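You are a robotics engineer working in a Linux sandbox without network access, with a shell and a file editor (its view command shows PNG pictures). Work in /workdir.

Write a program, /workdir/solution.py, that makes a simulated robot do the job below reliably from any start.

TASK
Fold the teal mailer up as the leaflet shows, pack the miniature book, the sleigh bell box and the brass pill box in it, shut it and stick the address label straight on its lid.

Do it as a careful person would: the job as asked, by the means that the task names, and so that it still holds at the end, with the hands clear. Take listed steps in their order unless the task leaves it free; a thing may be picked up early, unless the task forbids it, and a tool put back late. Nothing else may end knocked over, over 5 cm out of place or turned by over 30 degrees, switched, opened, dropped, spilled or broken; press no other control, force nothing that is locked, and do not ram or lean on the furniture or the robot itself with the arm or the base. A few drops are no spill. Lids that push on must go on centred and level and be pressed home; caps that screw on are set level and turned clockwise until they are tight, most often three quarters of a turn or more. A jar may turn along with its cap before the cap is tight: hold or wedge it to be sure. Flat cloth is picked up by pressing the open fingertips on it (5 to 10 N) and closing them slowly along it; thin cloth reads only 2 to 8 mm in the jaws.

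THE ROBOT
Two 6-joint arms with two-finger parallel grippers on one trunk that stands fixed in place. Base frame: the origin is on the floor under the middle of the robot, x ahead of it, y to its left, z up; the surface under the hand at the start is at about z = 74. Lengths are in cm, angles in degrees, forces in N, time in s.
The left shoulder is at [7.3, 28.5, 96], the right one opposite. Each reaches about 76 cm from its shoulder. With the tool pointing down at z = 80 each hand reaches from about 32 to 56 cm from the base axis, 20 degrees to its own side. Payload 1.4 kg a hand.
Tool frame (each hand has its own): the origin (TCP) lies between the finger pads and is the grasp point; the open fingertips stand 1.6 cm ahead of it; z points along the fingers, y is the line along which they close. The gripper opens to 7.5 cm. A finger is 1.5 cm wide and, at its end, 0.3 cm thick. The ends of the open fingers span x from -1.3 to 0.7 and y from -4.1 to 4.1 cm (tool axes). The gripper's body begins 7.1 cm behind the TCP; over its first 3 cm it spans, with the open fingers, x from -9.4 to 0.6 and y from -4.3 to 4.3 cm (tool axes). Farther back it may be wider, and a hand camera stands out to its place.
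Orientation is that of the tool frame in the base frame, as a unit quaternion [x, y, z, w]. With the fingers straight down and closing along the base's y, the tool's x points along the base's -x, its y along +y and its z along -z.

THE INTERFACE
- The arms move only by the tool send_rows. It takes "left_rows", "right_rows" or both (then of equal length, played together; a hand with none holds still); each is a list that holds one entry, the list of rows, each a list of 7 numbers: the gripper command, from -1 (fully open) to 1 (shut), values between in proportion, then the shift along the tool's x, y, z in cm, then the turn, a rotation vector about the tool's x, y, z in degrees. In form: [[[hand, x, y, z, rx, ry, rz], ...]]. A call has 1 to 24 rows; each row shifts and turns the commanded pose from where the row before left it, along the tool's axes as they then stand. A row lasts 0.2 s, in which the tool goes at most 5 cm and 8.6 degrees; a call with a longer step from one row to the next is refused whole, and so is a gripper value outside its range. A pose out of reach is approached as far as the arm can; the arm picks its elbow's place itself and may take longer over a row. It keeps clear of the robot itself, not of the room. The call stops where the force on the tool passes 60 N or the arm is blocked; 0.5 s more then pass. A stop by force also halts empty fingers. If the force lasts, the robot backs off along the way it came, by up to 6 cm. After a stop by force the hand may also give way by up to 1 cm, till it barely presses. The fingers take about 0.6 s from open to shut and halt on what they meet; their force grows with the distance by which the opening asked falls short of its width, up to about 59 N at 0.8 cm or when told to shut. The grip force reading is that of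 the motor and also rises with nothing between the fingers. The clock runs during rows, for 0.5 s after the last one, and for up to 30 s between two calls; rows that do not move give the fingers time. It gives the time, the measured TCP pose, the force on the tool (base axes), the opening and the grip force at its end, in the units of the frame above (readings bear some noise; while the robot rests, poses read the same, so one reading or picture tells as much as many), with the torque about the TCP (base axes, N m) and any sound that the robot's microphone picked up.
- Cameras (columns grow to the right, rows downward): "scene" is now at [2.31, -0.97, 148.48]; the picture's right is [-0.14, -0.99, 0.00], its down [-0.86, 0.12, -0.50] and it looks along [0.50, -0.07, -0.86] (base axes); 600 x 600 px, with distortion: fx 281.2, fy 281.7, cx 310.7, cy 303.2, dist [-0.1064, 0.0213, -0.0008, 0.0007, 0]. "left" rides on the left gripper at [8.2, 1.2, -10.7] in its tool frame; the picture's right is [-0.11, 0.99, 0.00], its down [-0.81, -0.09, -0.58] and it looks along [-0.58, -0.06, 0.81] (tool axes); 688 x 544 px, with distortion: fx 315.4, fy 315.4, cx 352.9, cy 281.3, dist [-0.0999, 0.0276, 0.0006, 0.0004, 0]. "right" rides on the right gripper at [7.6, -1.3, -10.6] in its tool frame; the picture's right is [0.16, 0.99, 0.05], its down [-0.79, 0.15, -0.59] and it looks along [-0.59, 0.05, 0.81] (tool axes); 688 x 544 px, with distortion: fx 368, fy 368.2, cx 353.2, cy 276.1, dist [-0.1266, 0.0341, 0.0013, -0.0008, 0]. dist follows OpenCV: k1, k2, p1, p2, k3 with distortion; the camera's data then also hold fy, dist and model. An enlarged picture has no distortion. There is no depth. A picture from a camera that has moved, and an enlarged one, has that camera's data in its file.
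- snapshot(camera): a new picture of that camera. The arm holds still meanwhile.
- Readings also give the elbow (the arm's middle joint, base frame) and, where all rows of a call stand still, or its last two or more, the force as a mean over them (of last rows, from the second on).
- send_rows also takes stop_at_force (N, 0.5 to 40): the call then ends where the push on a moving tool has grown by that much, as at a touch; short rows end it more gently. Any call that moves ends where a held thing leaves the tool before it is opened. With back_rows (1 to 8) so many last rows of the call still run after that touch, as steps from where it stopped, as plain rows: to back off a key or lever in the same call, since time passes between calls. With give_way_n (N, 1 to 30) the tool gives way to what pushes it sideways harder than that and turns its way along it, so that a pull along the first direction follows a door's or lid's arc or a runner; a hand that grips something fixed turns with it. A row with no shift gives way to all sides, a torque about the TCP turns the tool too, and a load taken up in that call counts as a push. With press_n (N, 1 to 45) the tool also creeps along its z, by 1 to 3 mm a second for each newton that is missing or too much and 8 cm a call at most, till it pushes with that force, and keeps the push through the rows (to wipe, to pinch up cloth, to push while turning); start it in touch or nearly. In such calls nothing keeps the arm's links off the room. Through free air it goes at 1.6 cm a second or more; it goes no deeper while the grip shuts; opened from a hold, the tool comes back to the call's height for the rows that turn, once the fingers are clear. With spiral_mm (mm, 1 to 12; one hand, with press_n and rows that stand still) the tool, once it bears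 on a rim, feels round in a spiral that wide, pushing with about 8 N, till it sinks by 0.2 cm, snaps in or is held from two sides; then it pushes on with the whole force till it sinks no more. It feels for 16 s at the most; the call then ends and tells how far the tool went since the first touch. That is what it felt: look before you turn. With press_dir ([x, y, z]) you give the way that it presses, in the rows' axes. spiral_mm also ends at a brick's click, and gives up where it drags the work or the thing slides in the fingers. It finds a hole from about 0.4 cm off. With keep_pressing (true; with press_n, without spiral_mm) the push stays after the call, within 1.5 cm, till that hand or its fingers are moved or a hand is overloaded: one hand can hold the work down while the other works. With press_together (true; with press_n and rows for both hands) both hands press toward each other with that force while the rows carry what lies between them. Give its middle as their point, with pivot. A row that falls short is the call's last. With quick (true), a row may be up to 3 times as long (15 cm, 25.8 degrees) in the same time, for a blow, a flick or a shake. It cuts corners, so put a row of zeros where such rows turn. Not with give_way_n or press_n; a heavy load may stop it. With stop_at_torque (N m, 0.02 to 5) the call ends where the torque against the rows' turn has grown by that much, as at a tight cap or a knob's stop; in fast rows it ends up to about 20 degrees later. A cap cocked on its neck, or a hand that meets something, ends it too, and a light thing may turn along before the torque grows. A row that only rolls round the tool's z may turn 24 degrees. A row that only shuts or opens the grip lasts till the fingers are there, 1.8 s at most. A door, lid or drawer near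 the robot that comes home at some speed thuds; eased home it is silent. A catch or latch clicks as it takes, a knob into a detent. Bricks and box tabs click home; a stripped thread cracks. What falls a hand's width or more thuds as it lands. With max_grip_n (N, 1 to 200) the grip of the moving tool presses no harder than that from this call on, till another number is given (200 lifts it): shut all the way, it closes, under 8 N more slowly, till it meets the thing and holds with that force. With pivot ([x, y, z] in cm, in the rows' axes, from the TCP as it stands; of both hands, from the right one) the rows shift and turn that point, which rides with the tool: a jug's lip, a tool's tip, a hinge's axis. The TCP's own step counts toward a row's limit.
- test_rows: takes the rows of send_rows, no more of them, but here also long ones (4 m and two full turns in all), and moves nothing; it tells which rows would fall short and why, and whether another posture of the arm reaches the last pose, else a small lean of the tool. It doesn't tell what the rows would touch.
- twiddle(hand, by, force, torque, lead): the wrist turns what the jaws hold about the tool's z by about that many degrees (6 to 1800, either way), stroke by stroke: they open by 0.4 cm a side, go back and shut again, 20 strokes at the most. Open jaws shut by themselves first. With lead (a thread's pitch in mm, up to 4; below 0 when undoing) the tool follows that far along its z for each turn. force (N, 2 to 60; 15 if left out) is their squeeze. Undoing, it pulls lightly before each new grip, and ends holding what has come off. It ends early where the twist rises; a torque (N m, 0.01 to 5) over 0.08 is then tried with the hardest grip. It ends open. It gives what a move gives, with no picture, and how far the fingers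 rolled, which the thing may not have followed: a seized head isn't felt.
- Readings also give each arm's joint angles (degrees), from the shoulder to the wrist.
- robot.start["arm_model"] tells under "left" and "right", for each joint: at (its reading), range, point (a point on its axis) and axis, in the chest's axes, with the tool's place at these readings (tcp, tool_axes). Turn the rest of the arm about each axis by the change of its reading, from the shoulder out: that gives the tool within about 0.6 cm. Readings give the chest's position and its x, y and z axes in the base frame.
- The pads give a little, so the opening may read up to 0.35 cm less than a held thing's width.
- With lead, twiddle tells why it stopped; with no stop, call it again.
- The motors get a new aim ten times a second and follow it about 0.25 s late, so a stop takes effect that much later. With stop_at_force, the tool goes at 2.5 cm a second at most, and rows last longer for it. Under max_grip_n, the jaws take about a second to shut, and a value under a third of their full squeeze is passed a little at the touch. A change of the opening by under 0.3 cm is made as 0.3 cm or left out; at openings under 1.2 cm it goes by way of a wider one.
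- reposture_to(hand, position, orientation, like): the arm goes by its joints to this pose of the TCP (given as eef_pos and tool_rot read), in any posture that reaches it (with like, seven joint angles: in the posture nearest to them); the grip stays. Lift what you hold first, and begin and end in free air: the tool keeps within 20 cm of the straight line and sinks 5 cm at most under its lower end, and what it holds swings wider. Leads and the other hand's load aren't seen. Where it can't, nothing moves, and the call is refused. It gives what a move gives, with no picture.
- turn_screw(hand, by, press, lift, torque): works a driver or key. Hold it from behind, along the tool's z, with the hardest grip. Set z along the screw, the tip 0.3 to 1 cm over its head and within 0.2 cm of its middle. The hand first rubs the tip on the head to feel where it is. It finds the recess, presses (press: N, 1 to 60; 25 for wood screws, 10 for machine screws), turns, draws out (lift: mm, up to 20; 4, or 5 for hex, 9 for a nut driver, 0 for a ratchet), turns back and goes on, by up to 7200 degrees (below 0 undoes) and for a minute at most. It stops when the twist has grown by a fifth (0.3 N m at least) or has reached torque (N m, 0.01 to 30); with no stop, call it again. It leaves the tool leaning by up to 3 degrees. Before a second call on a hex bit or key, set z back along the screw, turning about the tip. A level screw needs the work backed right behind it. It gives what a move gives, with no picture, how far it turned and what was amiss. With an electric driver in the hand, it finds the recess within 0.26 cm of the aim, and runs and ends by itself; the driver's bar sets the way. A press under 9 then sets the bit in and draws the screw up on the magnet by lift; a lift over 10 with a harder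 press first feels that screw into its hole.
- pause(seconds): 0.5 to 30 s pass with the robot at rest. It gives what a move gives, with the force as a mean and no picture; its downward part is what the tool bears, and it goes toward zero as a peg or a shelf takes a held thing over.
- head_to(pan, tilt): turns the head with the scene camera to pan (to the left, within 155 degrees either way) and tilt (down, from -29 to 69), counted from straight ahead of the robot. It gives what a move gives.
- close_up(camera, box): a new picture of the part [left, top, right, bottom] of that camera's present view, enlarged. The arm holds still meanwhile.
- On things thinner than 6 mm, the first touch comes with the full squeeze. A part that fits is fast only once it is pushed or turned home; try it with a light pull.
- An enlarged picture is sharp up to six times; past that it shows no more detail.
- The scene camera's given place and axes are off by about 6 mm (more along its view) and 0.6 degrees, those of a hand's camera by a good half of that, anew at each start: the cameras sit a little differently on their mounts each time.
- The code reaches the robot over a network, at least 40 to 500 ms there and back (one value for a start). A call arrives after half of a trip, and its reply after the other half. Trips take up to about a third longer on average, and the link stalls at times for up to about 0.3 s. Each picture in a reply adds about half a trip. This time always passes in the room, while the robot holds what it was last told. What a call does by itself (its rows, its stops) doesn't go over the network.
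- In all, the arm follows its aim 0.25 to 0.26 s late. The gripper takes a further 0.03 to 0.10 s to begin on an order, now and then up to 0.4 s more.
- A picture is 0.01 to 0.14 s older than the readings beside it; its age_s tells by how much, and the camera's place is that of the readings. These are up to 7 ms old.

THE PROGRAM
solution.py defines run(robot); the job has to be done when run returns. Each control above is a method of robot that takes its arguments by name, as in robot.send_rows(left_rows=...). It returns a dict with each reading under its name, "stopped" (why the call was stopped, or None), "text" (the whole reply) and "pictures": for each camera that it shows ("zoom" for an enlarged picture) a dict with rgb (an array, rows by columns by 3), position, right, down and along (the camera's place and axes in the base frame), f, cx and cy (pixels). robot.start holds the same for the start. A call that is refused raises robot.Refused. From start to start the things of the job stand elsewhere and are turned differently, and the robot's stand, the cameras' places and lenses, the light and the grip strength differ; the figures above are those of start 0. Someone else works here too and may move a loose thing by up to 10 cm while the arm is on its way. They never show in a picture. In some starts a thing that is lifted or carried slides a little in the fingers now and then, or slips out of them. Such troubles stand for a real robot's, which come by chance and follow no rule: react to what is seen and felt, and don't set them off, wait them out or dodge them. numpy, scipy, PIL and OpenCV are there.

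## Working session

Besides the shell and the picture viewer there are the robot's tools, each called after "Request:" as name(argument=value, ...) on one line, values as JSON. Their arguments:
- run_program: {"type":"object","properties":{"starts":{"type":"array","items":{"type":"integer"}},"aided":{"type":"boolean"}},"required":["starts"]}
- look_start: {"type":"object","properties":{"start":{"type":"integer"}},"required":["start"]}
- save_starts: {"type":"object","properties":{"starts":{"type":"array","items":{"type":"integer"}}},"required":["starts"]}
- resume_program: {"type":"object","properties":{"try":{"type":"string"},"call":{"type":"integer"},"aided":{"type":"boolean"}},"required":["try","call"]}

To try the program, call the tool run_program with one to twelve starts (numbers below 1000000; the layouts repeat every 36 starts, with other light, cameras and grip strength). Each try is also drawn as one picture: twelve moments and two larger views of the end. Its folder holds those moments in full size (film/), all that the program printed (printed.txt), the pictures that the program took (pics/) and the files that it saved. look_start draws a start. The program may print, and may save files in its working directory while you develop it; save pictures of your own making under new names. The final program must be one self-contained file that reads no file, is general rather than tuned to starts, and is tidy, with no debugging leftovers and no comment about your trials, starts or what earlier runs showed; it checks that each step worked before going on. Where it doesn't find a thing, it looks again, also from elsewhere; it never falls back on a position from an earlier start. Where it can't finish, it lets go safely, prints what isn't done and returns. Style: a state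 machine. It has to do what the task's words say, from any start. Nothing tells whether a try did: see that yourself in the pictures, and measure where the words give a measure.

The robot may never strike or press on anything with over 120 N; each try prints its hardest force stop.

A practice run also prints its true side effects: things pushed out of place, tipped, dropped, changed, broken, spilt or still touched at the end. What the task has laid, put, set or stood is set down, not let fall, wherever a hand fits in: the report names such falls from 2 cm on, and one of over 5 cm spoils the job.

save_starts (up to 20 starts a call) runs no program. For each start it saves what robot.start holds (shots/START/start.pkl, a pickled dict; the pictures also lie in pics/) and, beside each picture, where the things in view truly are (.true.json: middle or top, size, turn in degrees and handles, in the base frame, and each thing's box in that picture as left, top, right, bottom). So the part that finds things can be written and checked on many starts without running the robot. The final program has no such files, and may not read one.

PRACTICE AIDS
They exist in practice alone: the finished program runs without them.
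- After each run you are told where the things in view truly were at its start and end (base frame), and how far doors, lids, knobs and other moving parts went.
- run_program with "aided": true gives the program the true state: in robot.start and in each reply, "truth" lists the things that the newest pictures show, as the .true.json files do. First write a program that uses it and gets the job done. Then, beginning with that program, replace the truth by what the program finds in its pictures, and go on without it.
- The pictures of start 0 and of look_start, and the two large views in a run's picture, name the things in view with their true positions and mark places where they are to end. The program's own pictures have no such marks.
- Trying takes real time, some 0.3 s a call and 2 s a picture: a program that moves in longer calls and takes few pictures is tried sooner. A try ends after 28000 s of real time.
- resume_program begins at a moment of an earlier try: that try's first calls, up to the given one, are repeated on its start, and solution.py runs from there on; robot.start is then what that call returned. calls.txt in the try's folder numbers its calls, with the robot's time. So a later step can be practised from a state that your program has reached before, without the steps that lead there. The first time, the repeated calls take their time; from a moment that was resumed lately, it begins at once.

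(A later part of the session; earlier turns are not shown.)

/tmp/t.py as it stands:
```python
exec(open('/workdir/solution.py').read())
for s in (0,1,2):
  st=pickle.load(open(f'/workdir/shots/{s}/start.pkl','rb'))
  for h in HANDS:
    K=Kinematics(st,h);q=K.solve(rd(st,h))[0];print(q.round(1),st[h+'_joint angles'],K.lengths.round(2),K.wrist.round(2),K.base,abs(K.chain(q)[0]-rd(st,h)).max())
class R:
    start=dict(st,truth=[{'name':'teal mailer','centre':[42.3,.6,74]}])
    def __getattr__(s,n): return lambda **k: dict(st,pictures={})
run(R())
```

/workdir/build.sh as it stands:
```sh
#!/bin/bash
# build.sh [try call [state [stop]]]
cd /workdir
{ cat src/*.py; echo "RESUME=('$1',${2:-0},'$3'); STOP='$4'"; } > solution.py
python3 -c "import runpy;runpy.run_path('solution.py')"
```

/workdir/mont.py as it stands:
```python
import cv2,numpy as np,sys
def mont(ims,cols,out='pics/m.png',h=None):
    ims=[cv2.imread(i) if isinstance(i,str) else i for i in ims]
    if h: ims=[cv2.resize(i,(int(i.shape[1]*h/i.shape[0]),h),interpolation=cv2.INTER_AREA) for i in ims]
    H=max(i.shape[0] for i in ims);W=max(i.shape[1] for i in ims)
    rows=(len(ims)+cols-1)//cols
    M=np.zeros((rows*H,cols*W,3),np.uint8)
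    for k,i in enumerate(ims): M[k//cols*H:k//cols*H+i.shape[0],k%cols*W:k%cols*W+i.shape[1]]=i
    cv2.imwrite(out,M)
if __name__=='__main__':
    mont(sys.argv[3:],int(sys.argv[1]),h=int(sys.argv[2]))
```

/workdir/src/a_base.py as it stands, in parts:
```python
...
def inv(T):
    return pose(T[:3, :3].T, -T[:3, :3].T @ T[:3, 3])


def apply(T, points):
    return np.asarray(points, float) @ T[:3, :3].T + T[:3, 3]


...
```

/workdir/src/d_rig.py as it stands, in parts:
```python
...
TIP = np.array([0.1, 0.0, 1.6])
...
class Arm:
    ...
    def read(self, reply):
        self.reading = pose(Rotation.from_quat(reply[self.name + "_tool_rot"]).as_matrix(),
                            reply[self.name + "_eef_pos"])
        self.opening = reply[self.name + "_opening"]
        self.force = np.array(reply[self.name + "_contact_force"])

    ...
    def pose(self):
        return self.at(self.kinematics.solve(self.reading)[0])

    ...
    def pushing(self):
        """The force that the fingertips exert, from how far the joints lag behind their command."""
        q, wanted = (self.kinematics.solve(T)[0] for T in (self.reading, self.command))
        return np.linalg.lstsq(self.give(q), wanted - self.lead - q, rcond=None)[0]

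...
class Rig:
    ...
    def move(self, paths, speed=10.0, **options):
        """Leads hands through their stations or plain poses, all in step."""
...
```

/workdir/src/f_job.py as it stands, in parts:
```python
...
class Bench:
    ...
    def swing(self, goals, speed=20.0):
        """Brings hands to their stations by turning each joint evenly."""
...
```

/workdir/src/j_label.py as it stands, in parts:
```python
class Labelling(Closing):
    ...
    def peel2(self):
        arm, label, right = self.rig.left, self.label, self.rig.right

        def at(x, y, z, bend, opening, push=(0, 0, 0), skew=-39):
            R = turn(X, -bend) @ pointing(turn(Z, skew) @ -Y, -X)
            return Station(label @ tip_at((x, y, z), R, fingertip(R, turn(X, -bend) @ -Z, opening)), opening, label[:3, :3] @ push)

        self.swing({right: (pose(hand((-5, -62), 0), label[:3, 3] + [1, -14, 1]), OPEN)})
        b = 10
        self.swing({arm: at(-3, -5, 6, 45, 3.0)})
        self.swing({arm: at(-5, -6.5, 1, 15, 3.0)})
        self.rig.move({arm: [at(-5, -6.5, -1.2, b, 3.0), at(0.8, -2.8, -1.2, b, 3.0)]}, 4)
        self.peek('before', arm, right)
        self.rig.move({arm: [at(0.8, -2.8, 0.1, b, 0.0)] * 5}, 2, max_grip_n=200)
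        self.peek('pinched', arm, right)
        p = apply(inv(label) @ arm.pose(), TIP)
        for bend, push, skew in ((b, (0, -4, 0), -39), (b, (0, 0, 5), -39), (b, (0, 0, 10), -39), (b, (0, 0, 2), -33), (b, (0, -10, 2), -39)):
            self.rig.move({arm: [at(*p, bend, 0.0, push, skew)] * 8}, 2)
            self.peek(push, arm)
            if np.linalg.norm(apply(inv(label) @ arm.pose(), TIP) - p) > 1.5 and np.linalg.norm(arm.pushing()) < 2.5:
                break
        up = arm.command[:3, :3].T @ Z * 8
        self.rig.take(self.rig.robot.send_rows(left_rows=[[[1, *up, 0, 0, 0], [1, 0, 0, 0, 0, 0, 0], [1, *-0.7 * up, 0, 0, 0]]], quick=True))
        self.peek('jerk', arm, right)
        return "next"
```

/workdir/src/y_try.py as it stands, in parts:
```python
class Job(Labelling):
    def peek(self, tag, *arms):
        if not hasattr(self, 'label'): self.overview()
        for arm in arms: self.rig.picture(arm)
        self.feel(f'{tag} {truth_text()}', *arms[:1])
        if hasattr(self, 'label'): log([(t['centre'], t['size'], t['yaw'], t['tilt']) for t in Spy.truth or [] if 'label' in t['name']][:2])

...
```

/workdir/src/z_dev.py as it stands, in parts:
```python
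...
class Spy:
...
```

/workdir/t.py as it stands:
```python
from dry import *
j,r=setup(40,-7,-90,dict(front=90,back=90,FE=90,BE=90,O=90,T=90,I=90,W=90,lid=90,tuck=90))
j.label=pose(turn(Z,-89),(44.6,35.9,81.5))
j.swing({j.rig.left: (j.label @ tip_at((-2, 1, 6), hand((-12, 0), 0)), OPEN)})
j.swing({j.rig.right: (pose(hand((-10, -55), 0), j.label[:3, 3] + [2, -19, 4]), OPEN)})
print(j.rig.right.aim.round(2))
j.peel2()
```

```bash
cd /workdir && ./lg 40 200 | sed 's/\[10.0, 9.2, 0.0\], //; s/\[12.0, 11.8, 7.5\], //'; ls runs/048_start15/*.jpg | cut -c18- | tr '\n' ' '
```

```text
11:19:36
runs/048_start15
[74] STATE peel2 cpu 0.39
[80] before  @42.3,0.6,-102 | [-33.72  -7.58   7.73] [ 0.6 -0.3 -0.7] 3.03 [25.  50.9]
[80] [([44.6, 35.9, 81.7], -89.0, 0), ([48.3, 35.9, 78.0], -89.0, 0)]
[83] pinched  @42.3,0.6,-102 | [-33.72  -7.71   7.13] [0.8 1.  1.8] 0.02 [24.7 51. ]
[83] [([44.6, 35.9, 82.0], -89.0, 0), ([48.3, 35.9, 78.0], -89.0, 0)]
[85] (0, -4, 0)  @42.3,0.6,-102 | [-33.8   -7.5    7.08] [ 1.2 -7.4 -2. ] 0.02 [24.8 51. ]
[85] [([44.6, 35.9, 82.0], -89.0, 0), ([48.3, 35.9, 78.0], -89.0, 0)]
[87] (0, 0, 5)  @42.3,0.6,-102 | [-33.79  -7.54   7.18] [-0.  -1.6  5. ] 0.02 [25.  50.9]
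[87] [([44.6, 35.9, 82.0], -90.0, 0), ([48.3, 35.9, 78.0], -90.0, 0)]
[89] (0, 0, 10)  @42.3,0.6,-102 | [-33.91  -7.37   7.28] [-0.8 -0.4 11.2] 0.02 [25.6 50.7]
[89] [([44.6, 36.0, 82.0], -90.0, 0), ([48.3, 36.0, 78.0], -90.0, 0)]
[91] (0, 0, 2)  @42.3,0.6,-102 | [-33.3   -7.8    7.22] [-1.3 -0.1  1.3] 0.02 [21.3 52.6]
[91] [([44.5, 35.5, 82.0], -86.0, 0), ([48.1, 35.8, 78.0], -86.0, 0)]
[93] (0, -10, 2)  @42.3,0.6,-102 | [-33.54  -7.72   7.16] [  2.2 -11.3   0.7] 0.02 [25.5 50.7]
[93] [([44.0, 35.7, 82.0], -90.0, 0), ([47.7, 35.8, 78.0], -90.0, 0)]
[96] jerk  @42.3,0.6,-102 | [-31.8   -9.64  10.78] [-3.6  4.2  5.3] 0.02 [30.1 48.6]
[96] [([41.3, 34.3, 84.4], -95.0, 23), ([43.0, 35.4, 78.0], -90.0, 0)]
[97] END next
p079_l.jpg p080_r.jpg p082_l.jpg p083_r.jpg p085_l.jpg p087_l.jpg p089_l.jpg p091_l.jpg p093_l.jpg p095_l.jpg p096_r.jpg 
```

```bash
cd /workdir && python3 - <<'E'
s=open('src/j_label.py').read()
s=s[:s.index('        for bend, push, skew in')]+'''        def off():
            d = {t['name']: np.array(t['centre']) for t in Spy.truth if 'label' in t['name']}
            return len(d) < 2 or abs(np.linalg.norm(np.subtract(*d.values())) - 5.4) > 0.7
        for k in (1.5, 3, 4.5, 6, 3, 0):
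            self.rig.move({arm: [at(*p + [k, 0.3 * k, 0], b, 0.0, (6 if k > 3.1 or k == 1.5 else 0, 0, 2))] * 4}, 2)
            self.peek(k, arm)
            if off(): return "next"
        for k in range(1, 9):
            self.rig.move({arm: [at(*p + [0, 0, k], b + 2 * k, 0.0, (0, 0, 10))] * 4}, 2)
            self.peek(k, arm)
            if off(): break
        self.peek('end', arm, right)
        return "next"
'''
open('src/j_label.py','w').write(s)
E
./build.sh 046_start15 74 peel2 next; python3 mont.py 2 400 runs/048_start15/p09{5_l,6_r}.jpg
```

```text
(no output)
```

Request:
resume_program(try="046_start15", call=74, aided=true)

```text
start 15: the program ran to its end; ended at 135 s after 15 calls; force stops 0; side effects: order label is still touched; picture: runs/049_start15/film.png
truly, at the start (base frame, cm): teal mailer middle [42.3, 0.6, 74.4], turned -102.0 degrees; miniature book middle [30.2, -32.8, 75.7], turned 15.0 degrees; teal mailer inside top [42.7, 0.6, 74.5], turned -102.0 degrees; sleigh bell box middle [31.5, -45.4, 75.8], turned -6.0 degrees; brass pill box middle [34.5, -39.5, 75.7], turned -63.0 degrees; address label middle [44.6, 35.9, 81.7], turned -89.0 degrees; order tray middle [32.0, -39.6, 74.9], turned -169.0 degrees; teal mailer right inner wall middle [38.1, -18.8, 74.4], turned to 0.0 degrees (shut 90.0, open 0.0); label feeder middle [48.3, 35.9, 78.0], turned -89.0 degrees; teal mailer right wall top middle [38.8, -15.5, 74.4], turned to 0.0 degrees (shut 90.0, open 0.0); teal mailer right front ear middle [31.0, -9.3, 74.4], turned to -0.0 degrees (shut 90.0, open 0.0); teal mailer right outer wall middle [39.6, -12.1, 74.4], turned to -0.0 degrees (shut 90.0, open 0.0); teal mailer left inner wall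 middle [46.5, 20.1, 74.4], turned to 0.0 degrees (shut 90.0, open 0.0); teal mailer right back ear middle [48.5, -13.1, 74.4], turned to 0.0 degrees (shut 90.0, open 0.0); teal mailer left front ear middle [36.2, 14.4, 74.4], turned to -0.0 degrees (shut 90.0, open 0.0); mailing carton left flap middle [62.1, 33.3, 83.6], turned to 7.0 degrees (shut -90.0, open 60.0)
truly, at the end (base frame, cm): teal mailer middle [42.3, 0.6, 74.4], turned -102.0 degrees; miniature book middle [30.2, -32.8, 75.7], turned 15.0 degrees; teal mailer inside top [42.7, 0.6, 74.5], turned -102.0 degrees; sleigh bell box middle [31.5, -45.4, 75.8], turned -6.0 degrees; brass pill box middle [34.5, -39.5, 75.7], turned -63.0 degrees; address label middle [46.1, 32.9, 82.0], turned -87.0 degrees; teal mailer left inner wall middle [46.5, 20.1, 74.4], turned to 0.0 degrees (shut 90.0, open 0.0); label feeder middle [49.8, 33.1, 78.0], turned -87.0 degrees; teal mailer left wall top middle [45.8, 16.8, 74.4], turned to 0.0 degrees (shut 90.0, open 0.0); teal mailer left outer wall middle [45.1, 13.4, 74.4], turned to -0.0 degrees (shut 90.0, open 0.0); teal mailer left front ear middle [36.2, 14.4, 74.4], turned to -0.0 degrees (shut 90.0, open 0.0); teal mailer left back ear middle [53.6, 10.6, 74.4], turned to 0.0 degrees (shut 90.0, open 0.0); mailing carton front flap middle [62.3, 22.5, 84.0], turned to 6.0 degrees (shut -90.0, open 60.0); mailing carton left flap middle [62.1, 33.3, 83.6], turned to 7.0 degrees (shut -90.0, open 60.0); teal mailer left lid wing middle [62.3, 7.6, 74.4], turned to 0.0 degrees (shut 90.0, open 0.0); teal mailer front wall middle [33.5, 2.6, 74.4], turned to 0.0 degrees (shut 90.0, open 0.0)
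truly, parts that move: teal mailer right inner wall turns from 90 (shut) to 0 (open) degrees: 0 at the start, 0 to 0 on the way, 0 at the end; teal mailer right wall top turns from 90 (shut) to 0 (open) degrees: 0 at the start, 0 to 0 on the way, 0 at the end; teal mailer right front ear turns from 90 (shut) to 0 (open) degrees: -0 at the start, -0 to -0 on the way, -0 at the end; teal mailer right outer wall turns from 90 (shut) to 0 (open) degrees: -0 at the start, -0 to -0 on the way, -0 at the end; teal mailer left inner wall turns from 90 (shut) to 0 (open) degrees: 0 at the start, 0 to 0 on the way, 0 at the end; teal mailer right back ear turns from 90 (shut) to 0 (open) degrees: 0 at the start, 0 to 0 on the way, 0 at the end; teal mailer left front ear turns from 90 (shut) to 0 (open) degrees: -0 at the start, -0 to -0 on the way, -0 at the end; mailing carton left flap turns from -90 (shut) to 60 (open) degrees: 7 at the start, 7 to 7 on the way, 7 at the end
```

```bash
cd /workdir && ./lg 40 200 | sed 's/\[10.0, 9.2, 0.0\], //; s/\[12.0, 11.8, 7.5\], //; s/@42.3,0.6,-102//'
```

```text
11:21:56
runs/049_start15
[74] STATE peel2 cpu 0.43
[80] before   | [-33.78  -7.56   7.72] [ 0.4  0.5 -0. ] 3.03 [25.2 50.9]
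[80] [([44.6, 35.9, 81.7], -89.0, 0), ([48.3, 35.9, 78.0], -89.0, 0)]
[83] pinched   | [-33.69  -7.77   7.14] [0.8 1.2 2.2] 0.02 [24.5 51.1]
[83] [([44.6, 35.9, 82.0], -89.0, 0), ([48.3, 35.9, 78.0], -89.0, 0)]
[85] 1.5   | [-32.98  -7.61   7.  ] [10.1  8.6  3.7] 0.02 [23.9 51.4]
[85] [([44.7, 35.6, 82.0], -88.0, 0), ([48.3, 35.7, 78.0], -88.0, 0)]
[87] 3   | [-32.67  -7.29   7.19] [10.5 14.   0.3] 0.02 [22.5 52.2]
[87] [([44.8, 35.3, 82.0], -87.0, 0), ([48.5, 35.5, 78.0], -87.0, 0)]
[89] 4.5   | [-30.63  -5.63   7.06] [10.7  5.8  1. ] 0.02 [23.2 51.8]
[89] [([46.1, 32.9, 82.0], -87.0, 0), ([49.8, 33.1, 78.0], -87.0, 0)]
[89] Traceback (most recent call last):
  File "solution.py", line 1491, in run
    state = getattr(job, state)()
  File "solution.py", line 1405, in peel2
    self.rig.move({arm: [at(*p + [k, 0.3 * k, 0], b, 0.0, (6 if k > 3.1 or k == 1.5 else 0, 0, 2))] * 4}, 2)
  File "solution.py", line 372, in move
    return self.follow({arm: track[1:] for arm, track in tracks.items()}, options)
  File "solution.py", line 379, in follow
    raise Trouble(f"the {arm.name} hand cannot reach along its path (joints {worst[0].round()})")
<run_path>.Trouble: the left hand cannot reach along its path (joints [ 30.  54. 143. -88.  69. -77.])
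```

View /workdir/pics/m.png

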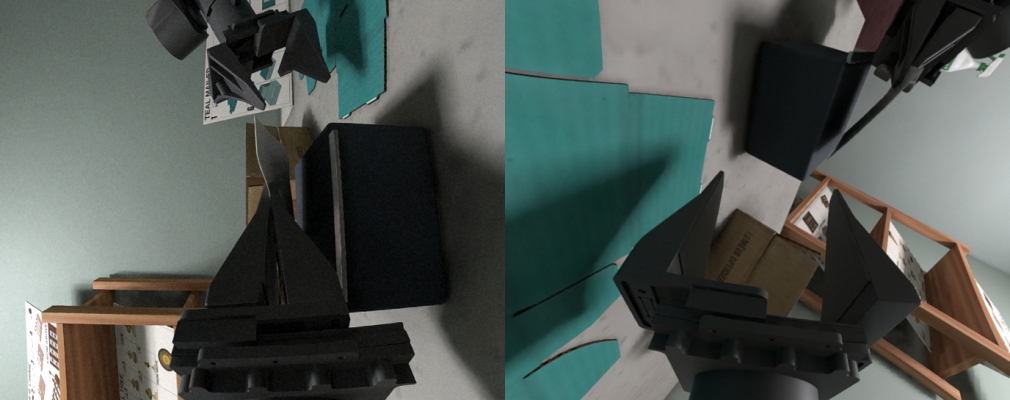

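```bash
cd /workdir && python3 - <<'E'
s=open('src/j_label.py').read()
s=s[:s.index('        b = 10')].replace('skew=-39','skew=0')+'''        self.swing({arm: at(0.5, -6, 3, 50, 4.0)})
        self.rig.move({arm: [at(0.5, -5, -1.8, 50, 4.0), at(0.5, -3.2, -1.8, 45, 4.0), at(0.5, -2.4, 0.3, 45, 4.0)]}, 4)
        self.rig.move({arm: [at(0.5, -2.3, 0.7, 45, 0.0)] * 5}, 2, max_grip_n=200)
        self.peek('pinched', arm)
        p = apply(inv(label) @ arm.pose(), TIP)
        for k in range(0, 10):
            self.rig.move({arm: [at(*p + [0, 0.6 * k, k], 45 + 3 * k, 0.0, (0, 0, 10))] * 4}, 2)
            self.peek(k, arm)
            if np.linalg.norm(arm.pushing()) < 4: break
        self.peek('end', arm, right)
        return "next"
'''
open('src/j_label.py','w').write(s)
E
./build.sh 046_start15 74 peel2 next; python3 t.py 2>&1 | grep -v '^ ' | head
```

```text
[[-0.99 -0.08  0.15 46.6 ]
```

Request:
resume_program(try="046_start15", call=74, aided=true)

```text
start 15: the program ran to its end; ended at 150 s after 25 calls; force stops 0; side effects: none; picture: runs/050_start15/film.png
truly, at the start (base frame, cm): teal mailer middle [42.3, 0.6, 74.4], turned -102.0 degrees; miniature book middle [30.2, -32.8, 75.7], turned 15.0 degrees; teal mailer inside top [42.7, 0.6, 74.5], turned -102.0 degrees; sleigh bell box middle [31.5, -45.4, 75.8], turned -6.0 degrees; brass pill box middle [34.5, -39.5, 75.7], turned -63.0 degrees; address label middle [44.6, 35.9, 81.7], turned -89.0 degrees; order tray middle [32.0, -39.6, 74.9], turned -169.0 degrees; teal mailer right inner wall middle [38.1, -18.8, 74.4], turned to 0.0 degrees (shut 90.0, open 0.0); label feeder middle [48.3, 35.9, 78.0], turned -89.0 degrees; teal mailer right wall top middle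 [38.8, -15.5, 74.4], turned to 0.0 degrees (shut 90.0, open 0.0); teal mailer right front ear middle [31.0, -9.3, 74.4], turned to -0.0 degrees (shut 90.0, open 0.0); teal mailer right outer wall middle [39.6, -12.1, 74.4], turned to -0.0 degrees (shut 90.0, open 0.0); teal mailer left inner wall middle [46.5, 20.1, 74.4], turned to 0.0 degrees (shut 90.0, open 0.0); teal mailer right back ear middle [48.5, -13.1, 74.4], turned to 0.0 degrees (shut 90.0, open 0.0); teal mailer left front ear middle [36.2, 14.4, 74.4], turned to -0.0 degrees (shut 90.0, open 0.0); mailing carton left flap middle [62.1, 33.3, 83.6], turned to 7.0 degrees (shut -90.0, open 60.0)
truly, at the end (base frame, cm): teal mailer middle [42.3, 0.6, 74.4], turned -102.0 degrees; miniature book middle [30.2, -32.8, 75.7], turned 15.0 degrees; teal mailer inside top [42.7, 0.6, 74.5], turned -102.0 degrees; sleigh bell box middle [31.5, -45.4, 75.8], turned -6.0 degrees; brass pill box middle [34.5, -39.5, 75.7], turned -63.0 degrees; address label middle [43.4, 35.9, 81.7], turned -90.0 degrees; teal mailer left inner wall middle [46.5, 20.1, 74.4], turned to 0.0 degrees (shut 90.0, open 0.0); teal mailer left wall top middle [45.8, 16.8, 74.4], turned to 0.0 degrees (shut 90.0, open 0.0); teal mailer left outer wall middle [45.1, 13.4, 74.4], turned to -0.0 degrees (shut 90.0, open 0.0); teal mailer left front ear middle [36.2, 14.4, 74.4], turned to -0.0 degrees (shut 90.0, open 0.0); label feeder middle [47.1, 35.9, 78.0], turned -90.0 degrees; teal mailer left back ear middle [53.6, 10.6, 74.4], turned to 0.0 degrees (shut 90.0, open 0.0); mailing carton front flap middle [62.3, 22.5, 84.0], turned to 6.0 degrees (shut -90.0, open 60.0); mailing carton left flap middle [62.1, 33.3, 83.6], turned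 to 7.0 degrees (shut -90.0, open 60.0); teal mailer left lid wing middle [62.3, 7.6, 74.4], turned to 0.0 degrees (shut 90.0, open 0.0); teal mailer front wall middle [33.5, 2.6, 74.4], turned to 0.0 degrees (shut 90.0, open 0.0)
truly, parts that move: teal mailer right inner wall turns from 90 (shut) to 0 (open) degrees: 0 at the start, 0 to 0 on the way, 0 at the end; teal mailer right wall top turns from 90 (shut) to 0 (open) degrees: 0 at the start, 0 to 0 on the way, 0 at the end; teal mailer right front ear turns from 90 (shut) to 0 (open) degrees: -0 at the start, -0 to -0 on the way, -0 at the end; teal mailer right outer wall turns from 90 (shut) to 0 (open) degrees: -0 at the start, -0 to -0 on the way, -0 at the end; teal mailer left inner wall turns from 90 (shut) to 0 (open) degrees: 0 at the start, 0 to 0 on the way, 0 at the end; teal mailer right back ear turns from 90 (shut) to 0 (open) degrees: 0 at the start, 0 to 0 on the way, 0 at the end; teal mailer left front ear turns from 90 (shut) to 0 (open) degrees: -0 at the start, -0 to -0 on the way, -0 at the end; mailing carton left flap turns from -90 (shut) to 60 (open) degrees: 7 at the start, 7 to 7 on the way, 7 at the end
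```

```bash
cd /workdir && ./lg 40 200 | sed 's/\[10.0, 9.2, 0.0\], //; s/\[12.0, 11.8, 7.5\], //; s/@42.3,0.6,-102//'
```

```text
11:23:32
runs/050_start15
[74] STATE peel2 cpu 0.3
[80] pinched   | [-33.72  -7.52   8.1 ] [-0.2  2.2 -1.6] 0.02 [-8.5 39.4]
[80] [([44.6, 35.8, 82.8], -89.0, 0), ([48.3, 35.9, 78.0], -89.0, 0)]
[82] 0   | [-33.71  -7.39   8.43] [-0.7  2.4  8. ] 0.02 [-8.5 39.9]
[82] [([44.6, 35.8, 82.8], -89.0, 0), ([48.3, 35.9, 78.0], -89.0, 0)]
[84] 1   | [-33.62  -7.19   8.77] [-0.3 -0.4 11. ] 0.02 [-8.1 36.9]
[84] [([44.6, 35.8, 83.1], -89.0, 1), ([48.2, 35.8, 78.1], -89.0, 1)]
[86] 2   | [-33.85  -6.56   9.82] [-0.3 -0.3 10.7] 0.02 [-7.7 34.7]
[86] [([45.2, 35.8, 83.8], -89.0, 6), ([48.4, 35.9, 78.6], -89.0, 6)]
[88] 3   | [-33.99  -5.91  10.81] [-0.1 -1.1 11.4] 0.02 [-7.3 32.4]
[88] [([45.7, 35.8, 84.5], -89.0, 11), ([48.6, 35.8, 79.1], -89.0, 11)]
[90] 4   | [-34.07  -5.37  11.49] [ 0.1 -2.8 13.5] 0.02 [-6.9 29.8]
[90] [([46.2, 35.8, 84.9], -88.0, 15), ([48.8, 35.8, 79.4], -88.0, 15)]
[92] 5   | [-34.09  -5.33  12.27] [-0.1  0.3 12. ] 0.0 [-6.  26.1]
[92] [([46.2, 35.9, 85.3], -89.0, 18), ([48.6, 35.9, 79.6], -89.0, 18)]
[94] 6   | [-34.16  -4.74  13.42] [-0.1  0.5 11.4] 0.0 [-5.4 23.8]
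[94] [([46.9, 35.9, 85.6], -89.0, 22), ([49.0, 35.9, 79.9], -89.0, 22)]
[95] TEXT ['stopped in row 7 (left hand): the held thing left the tool; the commanded pose is now the measured one']
[96] 7   | [-35.13  -0.78  18.5 ] [ 0.1 -0.5  0.8] 0.0 [-6.2 29.7]
[96] [([43.4, 35.9, 81.7], -90.0, 0), ([47.1, 35.9, 78.0], -90.0, 0)]
[98] end   | [-35.13  -0.78  18.5 ] [ 0.1 -0.5  0.8] 0.0 [-6.2 29.7]
[98] [([43.4, 35.9, 81.7], -90.0, 0), ([47.1, 35.9, 78.0], -90.0, 0)]
[99] END next
```

```bash
cd /workdir && python3 - <<'E'
s=open('src/j_label.py').read()
s=s[:s.index('        self.swing({arm: at(0.5, -6, 3')]+'''        self.swing({arm: at(0, 0.5, 4, 85, 0.0)})
        self.rig.move({arm: [at(0, 0.5, 0, 85, 0.0), at(0, 0.5, 0, 85, 0.0, (0, 0, -4))]}, 3)
        self.peek('pressed', arm)
        self.rig.move({arm: [at(0, -0.5, 0, 85, 0.0, (0, -2, -4))] * 3}, 1)
        self.peek('slid', arm)
        self.rig.move({arm: [at(0, -0.5, 2, 85, 0.0), at(0, -4, 2, 85, 0.0), at(0, -4, 0, 85, 0.0)]}, 4)
        for f in (2, 5, 9, 14):
            self.rig.move({arm: [at(0, -4, 0, 85, 0.0, (0, 0, -f))] * 3}, 1)
            self.peek(f, arm, right)
        self.rig.move({arm: [at(0, -4, 3, 85, 0.0)]}, 4)
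        self.peek('end', arm, right)
        return "next"
'''
open('src/j_label.py','w').write(s)
E
./build.sh 046_start15 74 peel2 next; python3 t.py 2>&1 | grep -v '^ ' | head
```

```text
[[-0.99 -0.08  0.15 46.6 ]
```

Request:
resume_program(try="046_start15", call=74, aided=true)

```text
start 15: the program ran to its end; ended at 142 s after 23 calls; force stops 0; side effects: none; picture: runs/051_start15/film.png
truly, at the start (base frame, cm): teal mailer middle [42.3, 0.6, 74.4], turned -102.0 degrees; miniature book middle [30.2, -32.8, 75.7], turned 15.0 degrees; teal mailer inside top [42.7, 0.6, 74.5], turned -102.0 degrees; sleigh bell box middle [31.5, -45.4, 75.8], turned -6.0 degrees; brass pill box middle [34.5, -39.5, 75.7], turned -63.0 degrees; address label middle [44.6, 35.9, 81.7], turned -89.0 degrees; order tray middle [32.0, -39.6, 74.9], turned -169.0 degrees; teal mailer right inner wall middle [38.1, -18.8, 74.4], turned to 0.0 degrees (shut 90.0, open 0.0); label feeder middle [48.3, 35.9, 78.0], turned -89.0 degrees; teal mailer right wall top middle [38.8, -15.5, 74.4], turned to 0.0 degrees (shut 90.0, open 0.0); teal mailer right front ear middle [31.0, -9.3, 74.4], turned to -0.0 degrees (shut 90.0, open 0.0); teal mailer right outer wall middle [39.6, -12.1, 74.4], turned to -0.0 degrees (shut 90.0, open 0.0); teal mailer left inner wall middle [46.5, 20.1, 74.4], turned to 0.0 degrees (shut 90.0, open 0.0); teal mailer right back ear middle [48.5, -13.1, 74.4], turned to 0.0 degrees (shut 90.0, open 0.0); teal mailer left front ear middle [36.2, 14.4, 74.4], turned to -0.0 degrees (shut 90.0, open 0.0); mailing carton left flap middle [62.1, 33.3, 83.6], turned to 7.0 degrees (shut -90.0, open 60.0)
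truly, at the end (base frame, cm): teal mailer middle [42.3, 0.6, 74.4], turned -102.0 degrees; miniature book middle [30.2, -32.8, 75.7], turned 15.0 degrees; teal mailer inside top [42.7, 0.6, 74.5], turned -102.0 degrees; sleigh bell box middle [31.5, -45.4, 75.8], turned -6.0 degrees; brass pill box middle [34.5, -39.5, 75.7], turned -63.0 degrees; address label middle [44.6, 35.9, 81.7], turned -89.0 degrees; teal mailer left inner wall middle [46.5, 20.1, 74.4], turned to 0.0 degrees (shut 90.0, open 0.0); teal mailer left wall top middle [45.8, 16.8, 74.4], turned to 0.0 degrees (shut 90.0, open 0.0); teal mailer left outer wall middle [45.1, 13.4, 74.4], turned to -0.0 degrees (shut 90.0, open 0.0); label feeder middle [48.3, 35.9, 78.0], turned -89.0 degrees; teal mailer left front ear middle [36.2, 14.4, 74.4], turned to -0.0 degrees (shut 90.0, open 0.0); teal mailer left back ear middle [53.6, 10.6, 74.4], turned to 0.0 degrees (shut 90.0, open 0.0); mailing carton front flap middle [62.3, 22.5, 84.0], turned to 6.0 degrees (shut -90.0, open 60.0); mailing carton left flap middle [62.1, 33.3, 83.6], turned to 7.0 degrees (shut -90.0, open 60.0); teal mailer left lid wing middle [62.3, 7.6, 74.4], turned to 0.0 degrees (shut 90.0, open 0.0); mailing carton middle [67.5, 26.6, 77.3], turned -52.0 degrees
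truly, parts that move: teal mailer right inner wall turns from 90 (shut) to 0 (open) degrees: 0 at the start, 0 to 0 on the way, 0 at the end; teal mailer right wall top turns from 90 (shut) to 0 (open) degrees: 0 at the start, 0 to 0 on the way, 0 at the end; teal mailer right front ear turns from 90 (shut) to 0 (open) degrees: -0 at the start, -0 to -0 on the way, -0 at the end; teal mailer right outer wall turns from 90 (shut) to 0 (open) degrees: -0 at the start, -0 to -0 on the way, -0 at the end; teal mailer left inner wall turns from 90 (shut) to 0 (open) degrees: 0 at the start, 0 to 0 on the way, 0 at the end; teal mailer right back ear turns from 90 (shut) to 0 (open) degrees: 0 at the start, 0 to 0 on the way, 0 at the end; teal mailer left front ear turns from 90 (shut) to 0 (open) degrees: -0 at the start, -0 to -0 on the way, -0 at the end; mailing carton left flap turns from -90 (shut) to 60 (open) degrees: 7 at the start, 7 to 7 on the way, 7 at the end
```

```bash
cd /workdir && ./lg 40 200 | sed 's/\[10.0, 9.2, 0.0\], //; s/\[12.0, 11.8, 7.5\], //; s/@42.3,0.6,-102//'
```

```text
11:24:50
runs/051_start15
[74] STATE peel2 cpu 0.36
[78] pressed   | [-35.17  -4.95   7.38] [ 0.2  0.1 -3.8] 0.0 [-1.2  4.5]
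[78] [([44.6, 35.9, 81.7], -89.0, 0), ([48.3, 35.9, 78.0], -89.0, 0)]
[80] slid   | [-35.17  -5.44   7.39] [ 0.7 -2.7 -3.1] 0.0 [-1.6  5.5]
[80] [([44.6, 35.9, 81.7], -89.0, 0), ([48.3, 35.9, 78.0], -89.0, 0)]
[84] 2   | [-34.17  -9.44   7.27] [ 0.1  0.1 -1.2] 0.0 [-1.1  4.4]
[84] [([44.6, 35.9, 81.7], -89.0, 0), ([48.3, 35.9, 78.0], -89.0, 0)]
[87] 5   | [-34.22  -9.49   7.19] [ 0.2 -0.  -3.8] 0.0 [-1.2  4.3]
[87] [([44.6, 35.9, 81.7], -89.0, 0), ([48.3, 35.9, 78.0], -89.0, 0)]
[90] 9   | [-34.23  -9.56   7.08] [ 0.2 -0.2 -7.3] 0.0 [-1.3  4.2]
[90] [([44.6, 35.9, 81.7], -89.0, 0), ([48.3, 35.9, 78.0], -89.0, 0)]
[93] 14   | [-34.2   -9.62   7.  ] [  0.2  -0.3 -12. ] 0.0 [-1.2  3.9]
[93] [([44.6, 35.9, 81.7], -89.0, 0), ([48.3, 35.9, 78.0], -89.0, 0)]
[96] end   | [-34.28  -9.33  10.53] [ 0.4  0.5 -0.6] 0.0 [-1.4  4.6]
[96] [([44.6, 35.9, 81.7], -89.0, 0), ([48.3, 35.9, 78.0], -89.0, 0)]
[97] END next
```

```bash
cd /workdir && python3 - <<'E'
s=open('src/j_label.py').read()
s=s[:s.index('        self.swing({arm: at(0, 0.5, 4, 85')]+'''        self.swing({arm: at(0, -4, 4, 85, 0.0)})
        self.rig.move({arm: [at(0, -4, 0, 85, 0.0)]}, 4)
        for f in (4, 14, 20, 26, 33):
            self.rig.move({arm: [at(0, -4, 0, 85, 0.0, (0, 0.04 * f, -f))] * 3}, 1)
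            self.peek(f, arm)
            if apply(inv(label) @ arm.pose(), TIP)[2] < -1.3: break
        self.rig.move({arm: [at(0, -4, 3, 85, 0.0)]}, 4)
        self.peek('end', arm, right)
        at, b = partial(at, skew=-39), 10
        self.swing({arm: at(-3, -5, 6, 45, 3.0)})
        self.swing({arm: at(-5, -6.5, 1, 15, 3.0)})
        self.rig.move({arm: [at(-5, -6.5, -1.2, b, 3.0), at(0.8, -2.8, -1.2, b, 3.0)]}, 4)
        self.rig.move({arm: [at(0.8, -2.8, 0.1, b, 0.0)] * 5}, 2, max_grip_n=200)
        self.peek('pinched', arm, right)
        p = apply(inv(label) @ arm.pose(), TIP)
        for k in np.arange(0, 7, 0.75):
            self.rig.move({arm: [at(*p + [0, 0.4 * k, k], b, 0.0, (0, 0, 10))] * 4}, 2)
            self.peek(k, arm)
            if np.linalg.norm(arm.pushing()) < 4: break
        self.peek('end', arm, right)
        return "next"
'''
open('src/j_label.py','w').write(s)
E
./build.sh 046_start15 74 peel2 next; python3 t.py 2>&1 | grep -v '^ ' | head
```

```text
[[-0.99 -0.08  0.15 46.6 ]
peel2:1404 joint=5.9(cmd l[ 49  46 125  -6  82 -21])
peel2:1409 joint=7.5(cmd l[ 39  49 136 -69  80 -67])
peel2:1409 joint=7.8(cmd l[ 39  48 136 -68  80 -68])
```

Request:
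resume_program(try="046_start15", call=74, aided=true)

```text
start 15: the program ran to its end; ended at 173 s after 45 calls; force stops 0; side effects: order label is still touched; picture: runs/052_start15/film.png
truly, at the start (base frame, cm): teal mailer middle [42.3, 0.6, 74.4], turned -102.0 degrees; miniature book middle [30.2, -32.8, 75.7], turned 15.0 degrees; teal mailer inside top [42.7, 0.6, 74.5], turned -102.0 degrees; sleigh bell box middle [31.5, -45.4, 75.8], turned -6.0 degrees; brass pill box middle [34.5, -39.5, 75.7], turned -63.0 degrees; address label middle [44.6, 35.9, 81.7], turned -89.0 degrees; order tray middle [32.0, -39.6, 74.9], turned -169.0 degrees; teal mailer right inner wall middle [38.1, -18.8, 74.4], turned to 0.0 degrees (shut 90.0, open 0.0); label feeder middle [48.3, 35.9, 78.0], turned -89.0 degrees; teal mailer right wall top middle [38.8, -15.5, 74.4], turned to 0.0 degrees (shut 90.0, open 0.0); teal mailer right front ear middle [31.0, -9.3, 74.4], turned to -0.0 degrees (shut 90.0, open 0.0); teal mailer right outer wall middle [39.6, -12.1, 74.4], turned to -0.0 degrees (shut 90.0, open 0.0); teal mailer left inner wall middle [46.5, 20.1, 74.4], turned to 0.0 degrees (shut 90.0, open 0.0); teal mailer right back ear middle [48.5, -13.1, 74.4], turned to 0.0 degrees (shut 90.0, open 0.0); teal mailer left front ear middle [36.2, 14.4, 74.4], turned to -0.0 degrees (shut 90.0, open 0.0); mailing carton left flap middle [62.1, 33.3, 83.6], turned to 7.0 degrees (shut -90.0, open 60.0)
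truly, at the end (base frame, cm): teal mailer middle [42.3, 0.6, 74.4], turned -102.0 degrees; miniature book middle [30.2, -32.8, 75.7], turned 15.0 degrees; teal mailer inside top [42.7, 0.6, 74.5], turned -102.0 degrees; sleigh bell box middle [31.5, -45.4, 75.8], turned -6.0 degrees; brass pill box middle [34.5, -39.5, 75.7], turned -63.0 degrees; address label middle [47.4, 36.0, 84.8], turned -86.0 degrees; teal mailer left inner wall middle [46.5, 20.1, 74.4], turned to 0.0 degrees (shut 90.0, open 0.0); label feeder middle [49.6, 36.0, 80.0], turned -86.0 degrees; teal mailer left wall top middle [45.8, 16.8, 74.4], turned to 0.0 degrees (shut 90.0, open 0.0); teal mailer left outer wall middle [45.1, 13.4, 74.4], turned to -0.0 degrees (shut 90.0, open 0.0); teal mailer left front ear middle [36.2, 14.4, 74.4], turned to -0.0 degrees (shut 90.0, open 0.0); teal mailer left back ear middle [53.6, 10.6, 74.4], turned to 0.0 degrees (shut 90.0, open 0.0); mailing carton front flap middle [62.3, 22.5, 84.0], turned to 6.0 degrees (shut -90.0, open 60.0); mailing carton left flap middle [62.1, 33.3, 83.6], turned to 7.0 degrees (shut -90.0, open 60.0); teal mailer left lid wing middle [62.3, 7.6, 74.4], turned to 0.0 degrees (shut 90.0, open 0.0); teal mailer front wall middle [33.5, 2.6, 74.4], turned to 0.0 degrees (shut 90.0, open 0.0)
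truly, parts that move: teal mailer right inner wall turns from 90 (shut) to 0 (open) degrees: 0 at the start, 0 to 0 on the way, 0 at the end; teal mailer right wall top turns from 90 (shut) to 0 (open) degrees: 0 at the start, 0 to 0 on the way, 0 at the end; teal mailer right front ear turns from 90 (shut) to 0 (open) degrees: -0 at the start, -0 to -0 on the way, -0 at the end; teal mailer right outer wall turns from 90 (shut) to 0 (open) degrees: -0 at the start, -0 to -0 on the way, -0 at the end; teal mailer left inner wall turns from 90 (shut) to 0 (open) degrees: 0 at the start, 0 to 0 on the way, 0 at the end; teal mailer right back ear turns from 90 (shut) to 0 (open) degrees: 0 at the start, 0 to 0 on the way, 0 at the end; teal mailer left front ear turns from 90 (shut) to 0 (open) degrees: -0 at the start, -0 to -0 on the way, -0 at the end; mailing carton left flap turns from -90 (shut) to 60 (open) degrees: 7 at the start, 7 to 7 on the way, 7 at the end
```

```bash
cd /workdir && ./lg 40 200 | sed 's/\[10.0, 9.2, 0.0\], //; s/\[12.0, 11.8, 7.5\], //; s/@42.3,0.6,-102//'
```

```text
11:27:07
runs/052_start15
[74] STATE peel2 cpu 0.35
[79] 4   | [-34.06  -9.35   7.23] [ 0.1 -0.1 -2.6] 0.0 [-1.3  4.4]
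[79] [([44.6, 35.9, 81.7], -89.0, 0), ([48.3, 35.9, 78.0], -89.0, 0)]
[81] 14   | [-34.13  -9.45   7.01] [  0.1  -0.1 -11.5] 0.0 [-1.4  4.1]
[81] [([44.6, 35.9, 81.7], -89.0, 0), ([48.3, 35.9, 78.0], -89.0, 0)]
[83] 20   | [-34.18  -9.52   6.89] [ -0.  -0. -17.] 0.0 [-1.4  3.9]
[83] [([44.6, 35.9, 81.7], -89.0, 0), ([48.3, 35.9, 78.0], -89.0, 0)]
[85] 26   | [-34.09  -9.72   6.67] [ -0.2  -0.2 -22. ] 0.0 [-1.3  3.4]
[85] [([44.6, 35.9, 81.7], -89.0, 0), ([48.3, 35.9, 78.0], -89.0, 0)]
[87] 33   | [-34.08  -9.97   6.24] [ -0.3  -0.7 -27. ] 0.0 [-0.9  2.6]
[87] [([44.6, 35.9, 81.7], -89.0, 0), ([48.3, 35.9, 78.0], -89.0, 0)]
[90] end   | [-34.13  -9.37  10.43] [0.6 0.3 0.2] 0.0 [-1.7  4.4]
[90] [([44.6, 35.9, 81.7], -89.0, 0), ([48.3, 35.9, 78.0], -89.0, 0)]
[96] pinched   | [-33.67  -7.71   7.11] [0.6 1.  1.6] 0.02 [25.  50.9]
[96] [([44.6, 35.9, 82.0], -89.0, 0), ([48.3, 35.9, 78.0], -89.0, 0)]
[98] 0.0   | [-33.79  -7.35   7.26] [ 0.  -4.8  7. ] 0.02 [25.2 50.9]
[98] [([44.6, 35.9, 82.0], -90.0, 0), ([48.3, 35.9, 78.0], -90.0, 0)]
[100] 0.75   | [-33.76  -7.4    7.38] [-0.8  1.2 12.8] 0.02 [25.2 50.8]
[100] [([44.6, 35.9, 82.0], -89.0, 0), ([48.3, 35.9, 78.0], -89.0, 0)]
[102] 1.5   | [-33.77  -6.97   8.06] [-0.6 -1.5 11.3] 0.02 [25.  50.9]
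[102] [([45.1, 35.8, 82.6], -89.0, 4), ([48.6, 35.9, 78.4], -89.0, 4)]
[104] 2.25   | [-33.86  -6.61   8.56] [-0.7 -2.1 11.8] 0.02 [24.7 51. ]
[104] [([45.6, 35.8, 82.9], -89.0, 6), ([48.8, 35.9, 78.6], -89.0, 6)]
[106] 3.0   | [-33.87  -6.29   8.98] [-1.6 -0.7 14.7] 0.02 [24.6 50.9]
[106] [([45.9, 35.8, 83.2], -89.0, 8), ([49.0, 35.9, 78.8], -89.0, 8)]
[108] 3.75   | [-33.95  -5.97   9.61] [-1.6 -1.4 14.7] 0.02 [24.3 50.9]
[108] [([46.3, 35.8, 83.7], -88.0, 12), ([49.1, 35.9, 79.2], -88.0, 12)]
[110] 4.5   | [-33.99  -5.68  10.05] [-1.2 -3.6 13.4] 0.02 [23.9 51.1]
[110] [([46.7, 35.8, 84.0], -87.0, 14), ([49.4, 35.9, 79.4], -87.0, 14)]
[112] 5.25   | [-34.08  -5.52  10.61] [-1.8  0.6 17.4] 0.02 [23.8 51. ]
[112] [([46.9, 35.9, 84.4], -87.0, 18), ([49.3, 36.0, 79.7], -87.0, 18)]
[114] 6.0   | [-34.1   -5.25  10.92] [-1.9 -0.3 17.7] 0.02 [23.4 51. ]
[114] [([47.2, 35.9, 84.6], -86.0, 19), ([49.4, 36.0, 79.8], -86.0, 19)]
[116] 6.75   | [-34.2   -4.99  11.3 ] [-2.   0.3 18.8] 0.02 [23.1 51. ]
[116] [([47.4, 36.0, 84.8], -86.0, 21), ([49.6, 36.0, 80.0], -86.0, 21)]
[118] end   | [-34.2   -4.99  11.3 ] [-2.   0.3 18.8] 0.02 [23.1 51. ]
[118] [([47.4, 36.0, 84.8], -86.0, 21), ([49.6, 36.0, 80.0], -86.0, 21)]
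[119] END next
```

```bash
cd /workdir && python3 - <<'E'
s=open('src/j_label.py').read()
s=s[:s.index('        self.swing({arm: at(0, -4, 4, 85')]+'''        self.swing({arm: at(0.5, -6, 3, 50, 4.0)})
        self.rig.move({arm: [at(0.5, -5, -1.8, 50, 4.0), at(0.5, -3.2, -1.8, 45, 4.0), at(0.5, -2.4, 0.3, 45, 4.0)]}, 4)
        self.rig.move({arm: [at(0.5, -2.3, 0.7, 45, 0.0)] * 5}, 2, max_grip_n=200)
        self.peek('pinched', arm)
        p = apply(inv(label) @ arm.pose(), TIP)
        for k in np.arange(0, 8, 1.2):
            self.rig.move({arm: [at(*p + [0, -k, 0], 45 + 2 * k, 0.0, (0, -7, 6))] * 4}, 2)
            self.peek(k, arm)
            if np.linalg.norm(arm.pushing()) < 3: break
        self.peek('end', arm, right)
        return "next"
'''
open('src/j_label.py','w').write(s)
E
./build.sh 046_start15 74 peel2 next; python3 t.py 2>&1 | grep -v '^ ' | head
```

```text
[[-0.99 -0.08  0.15 46.6 ]
```

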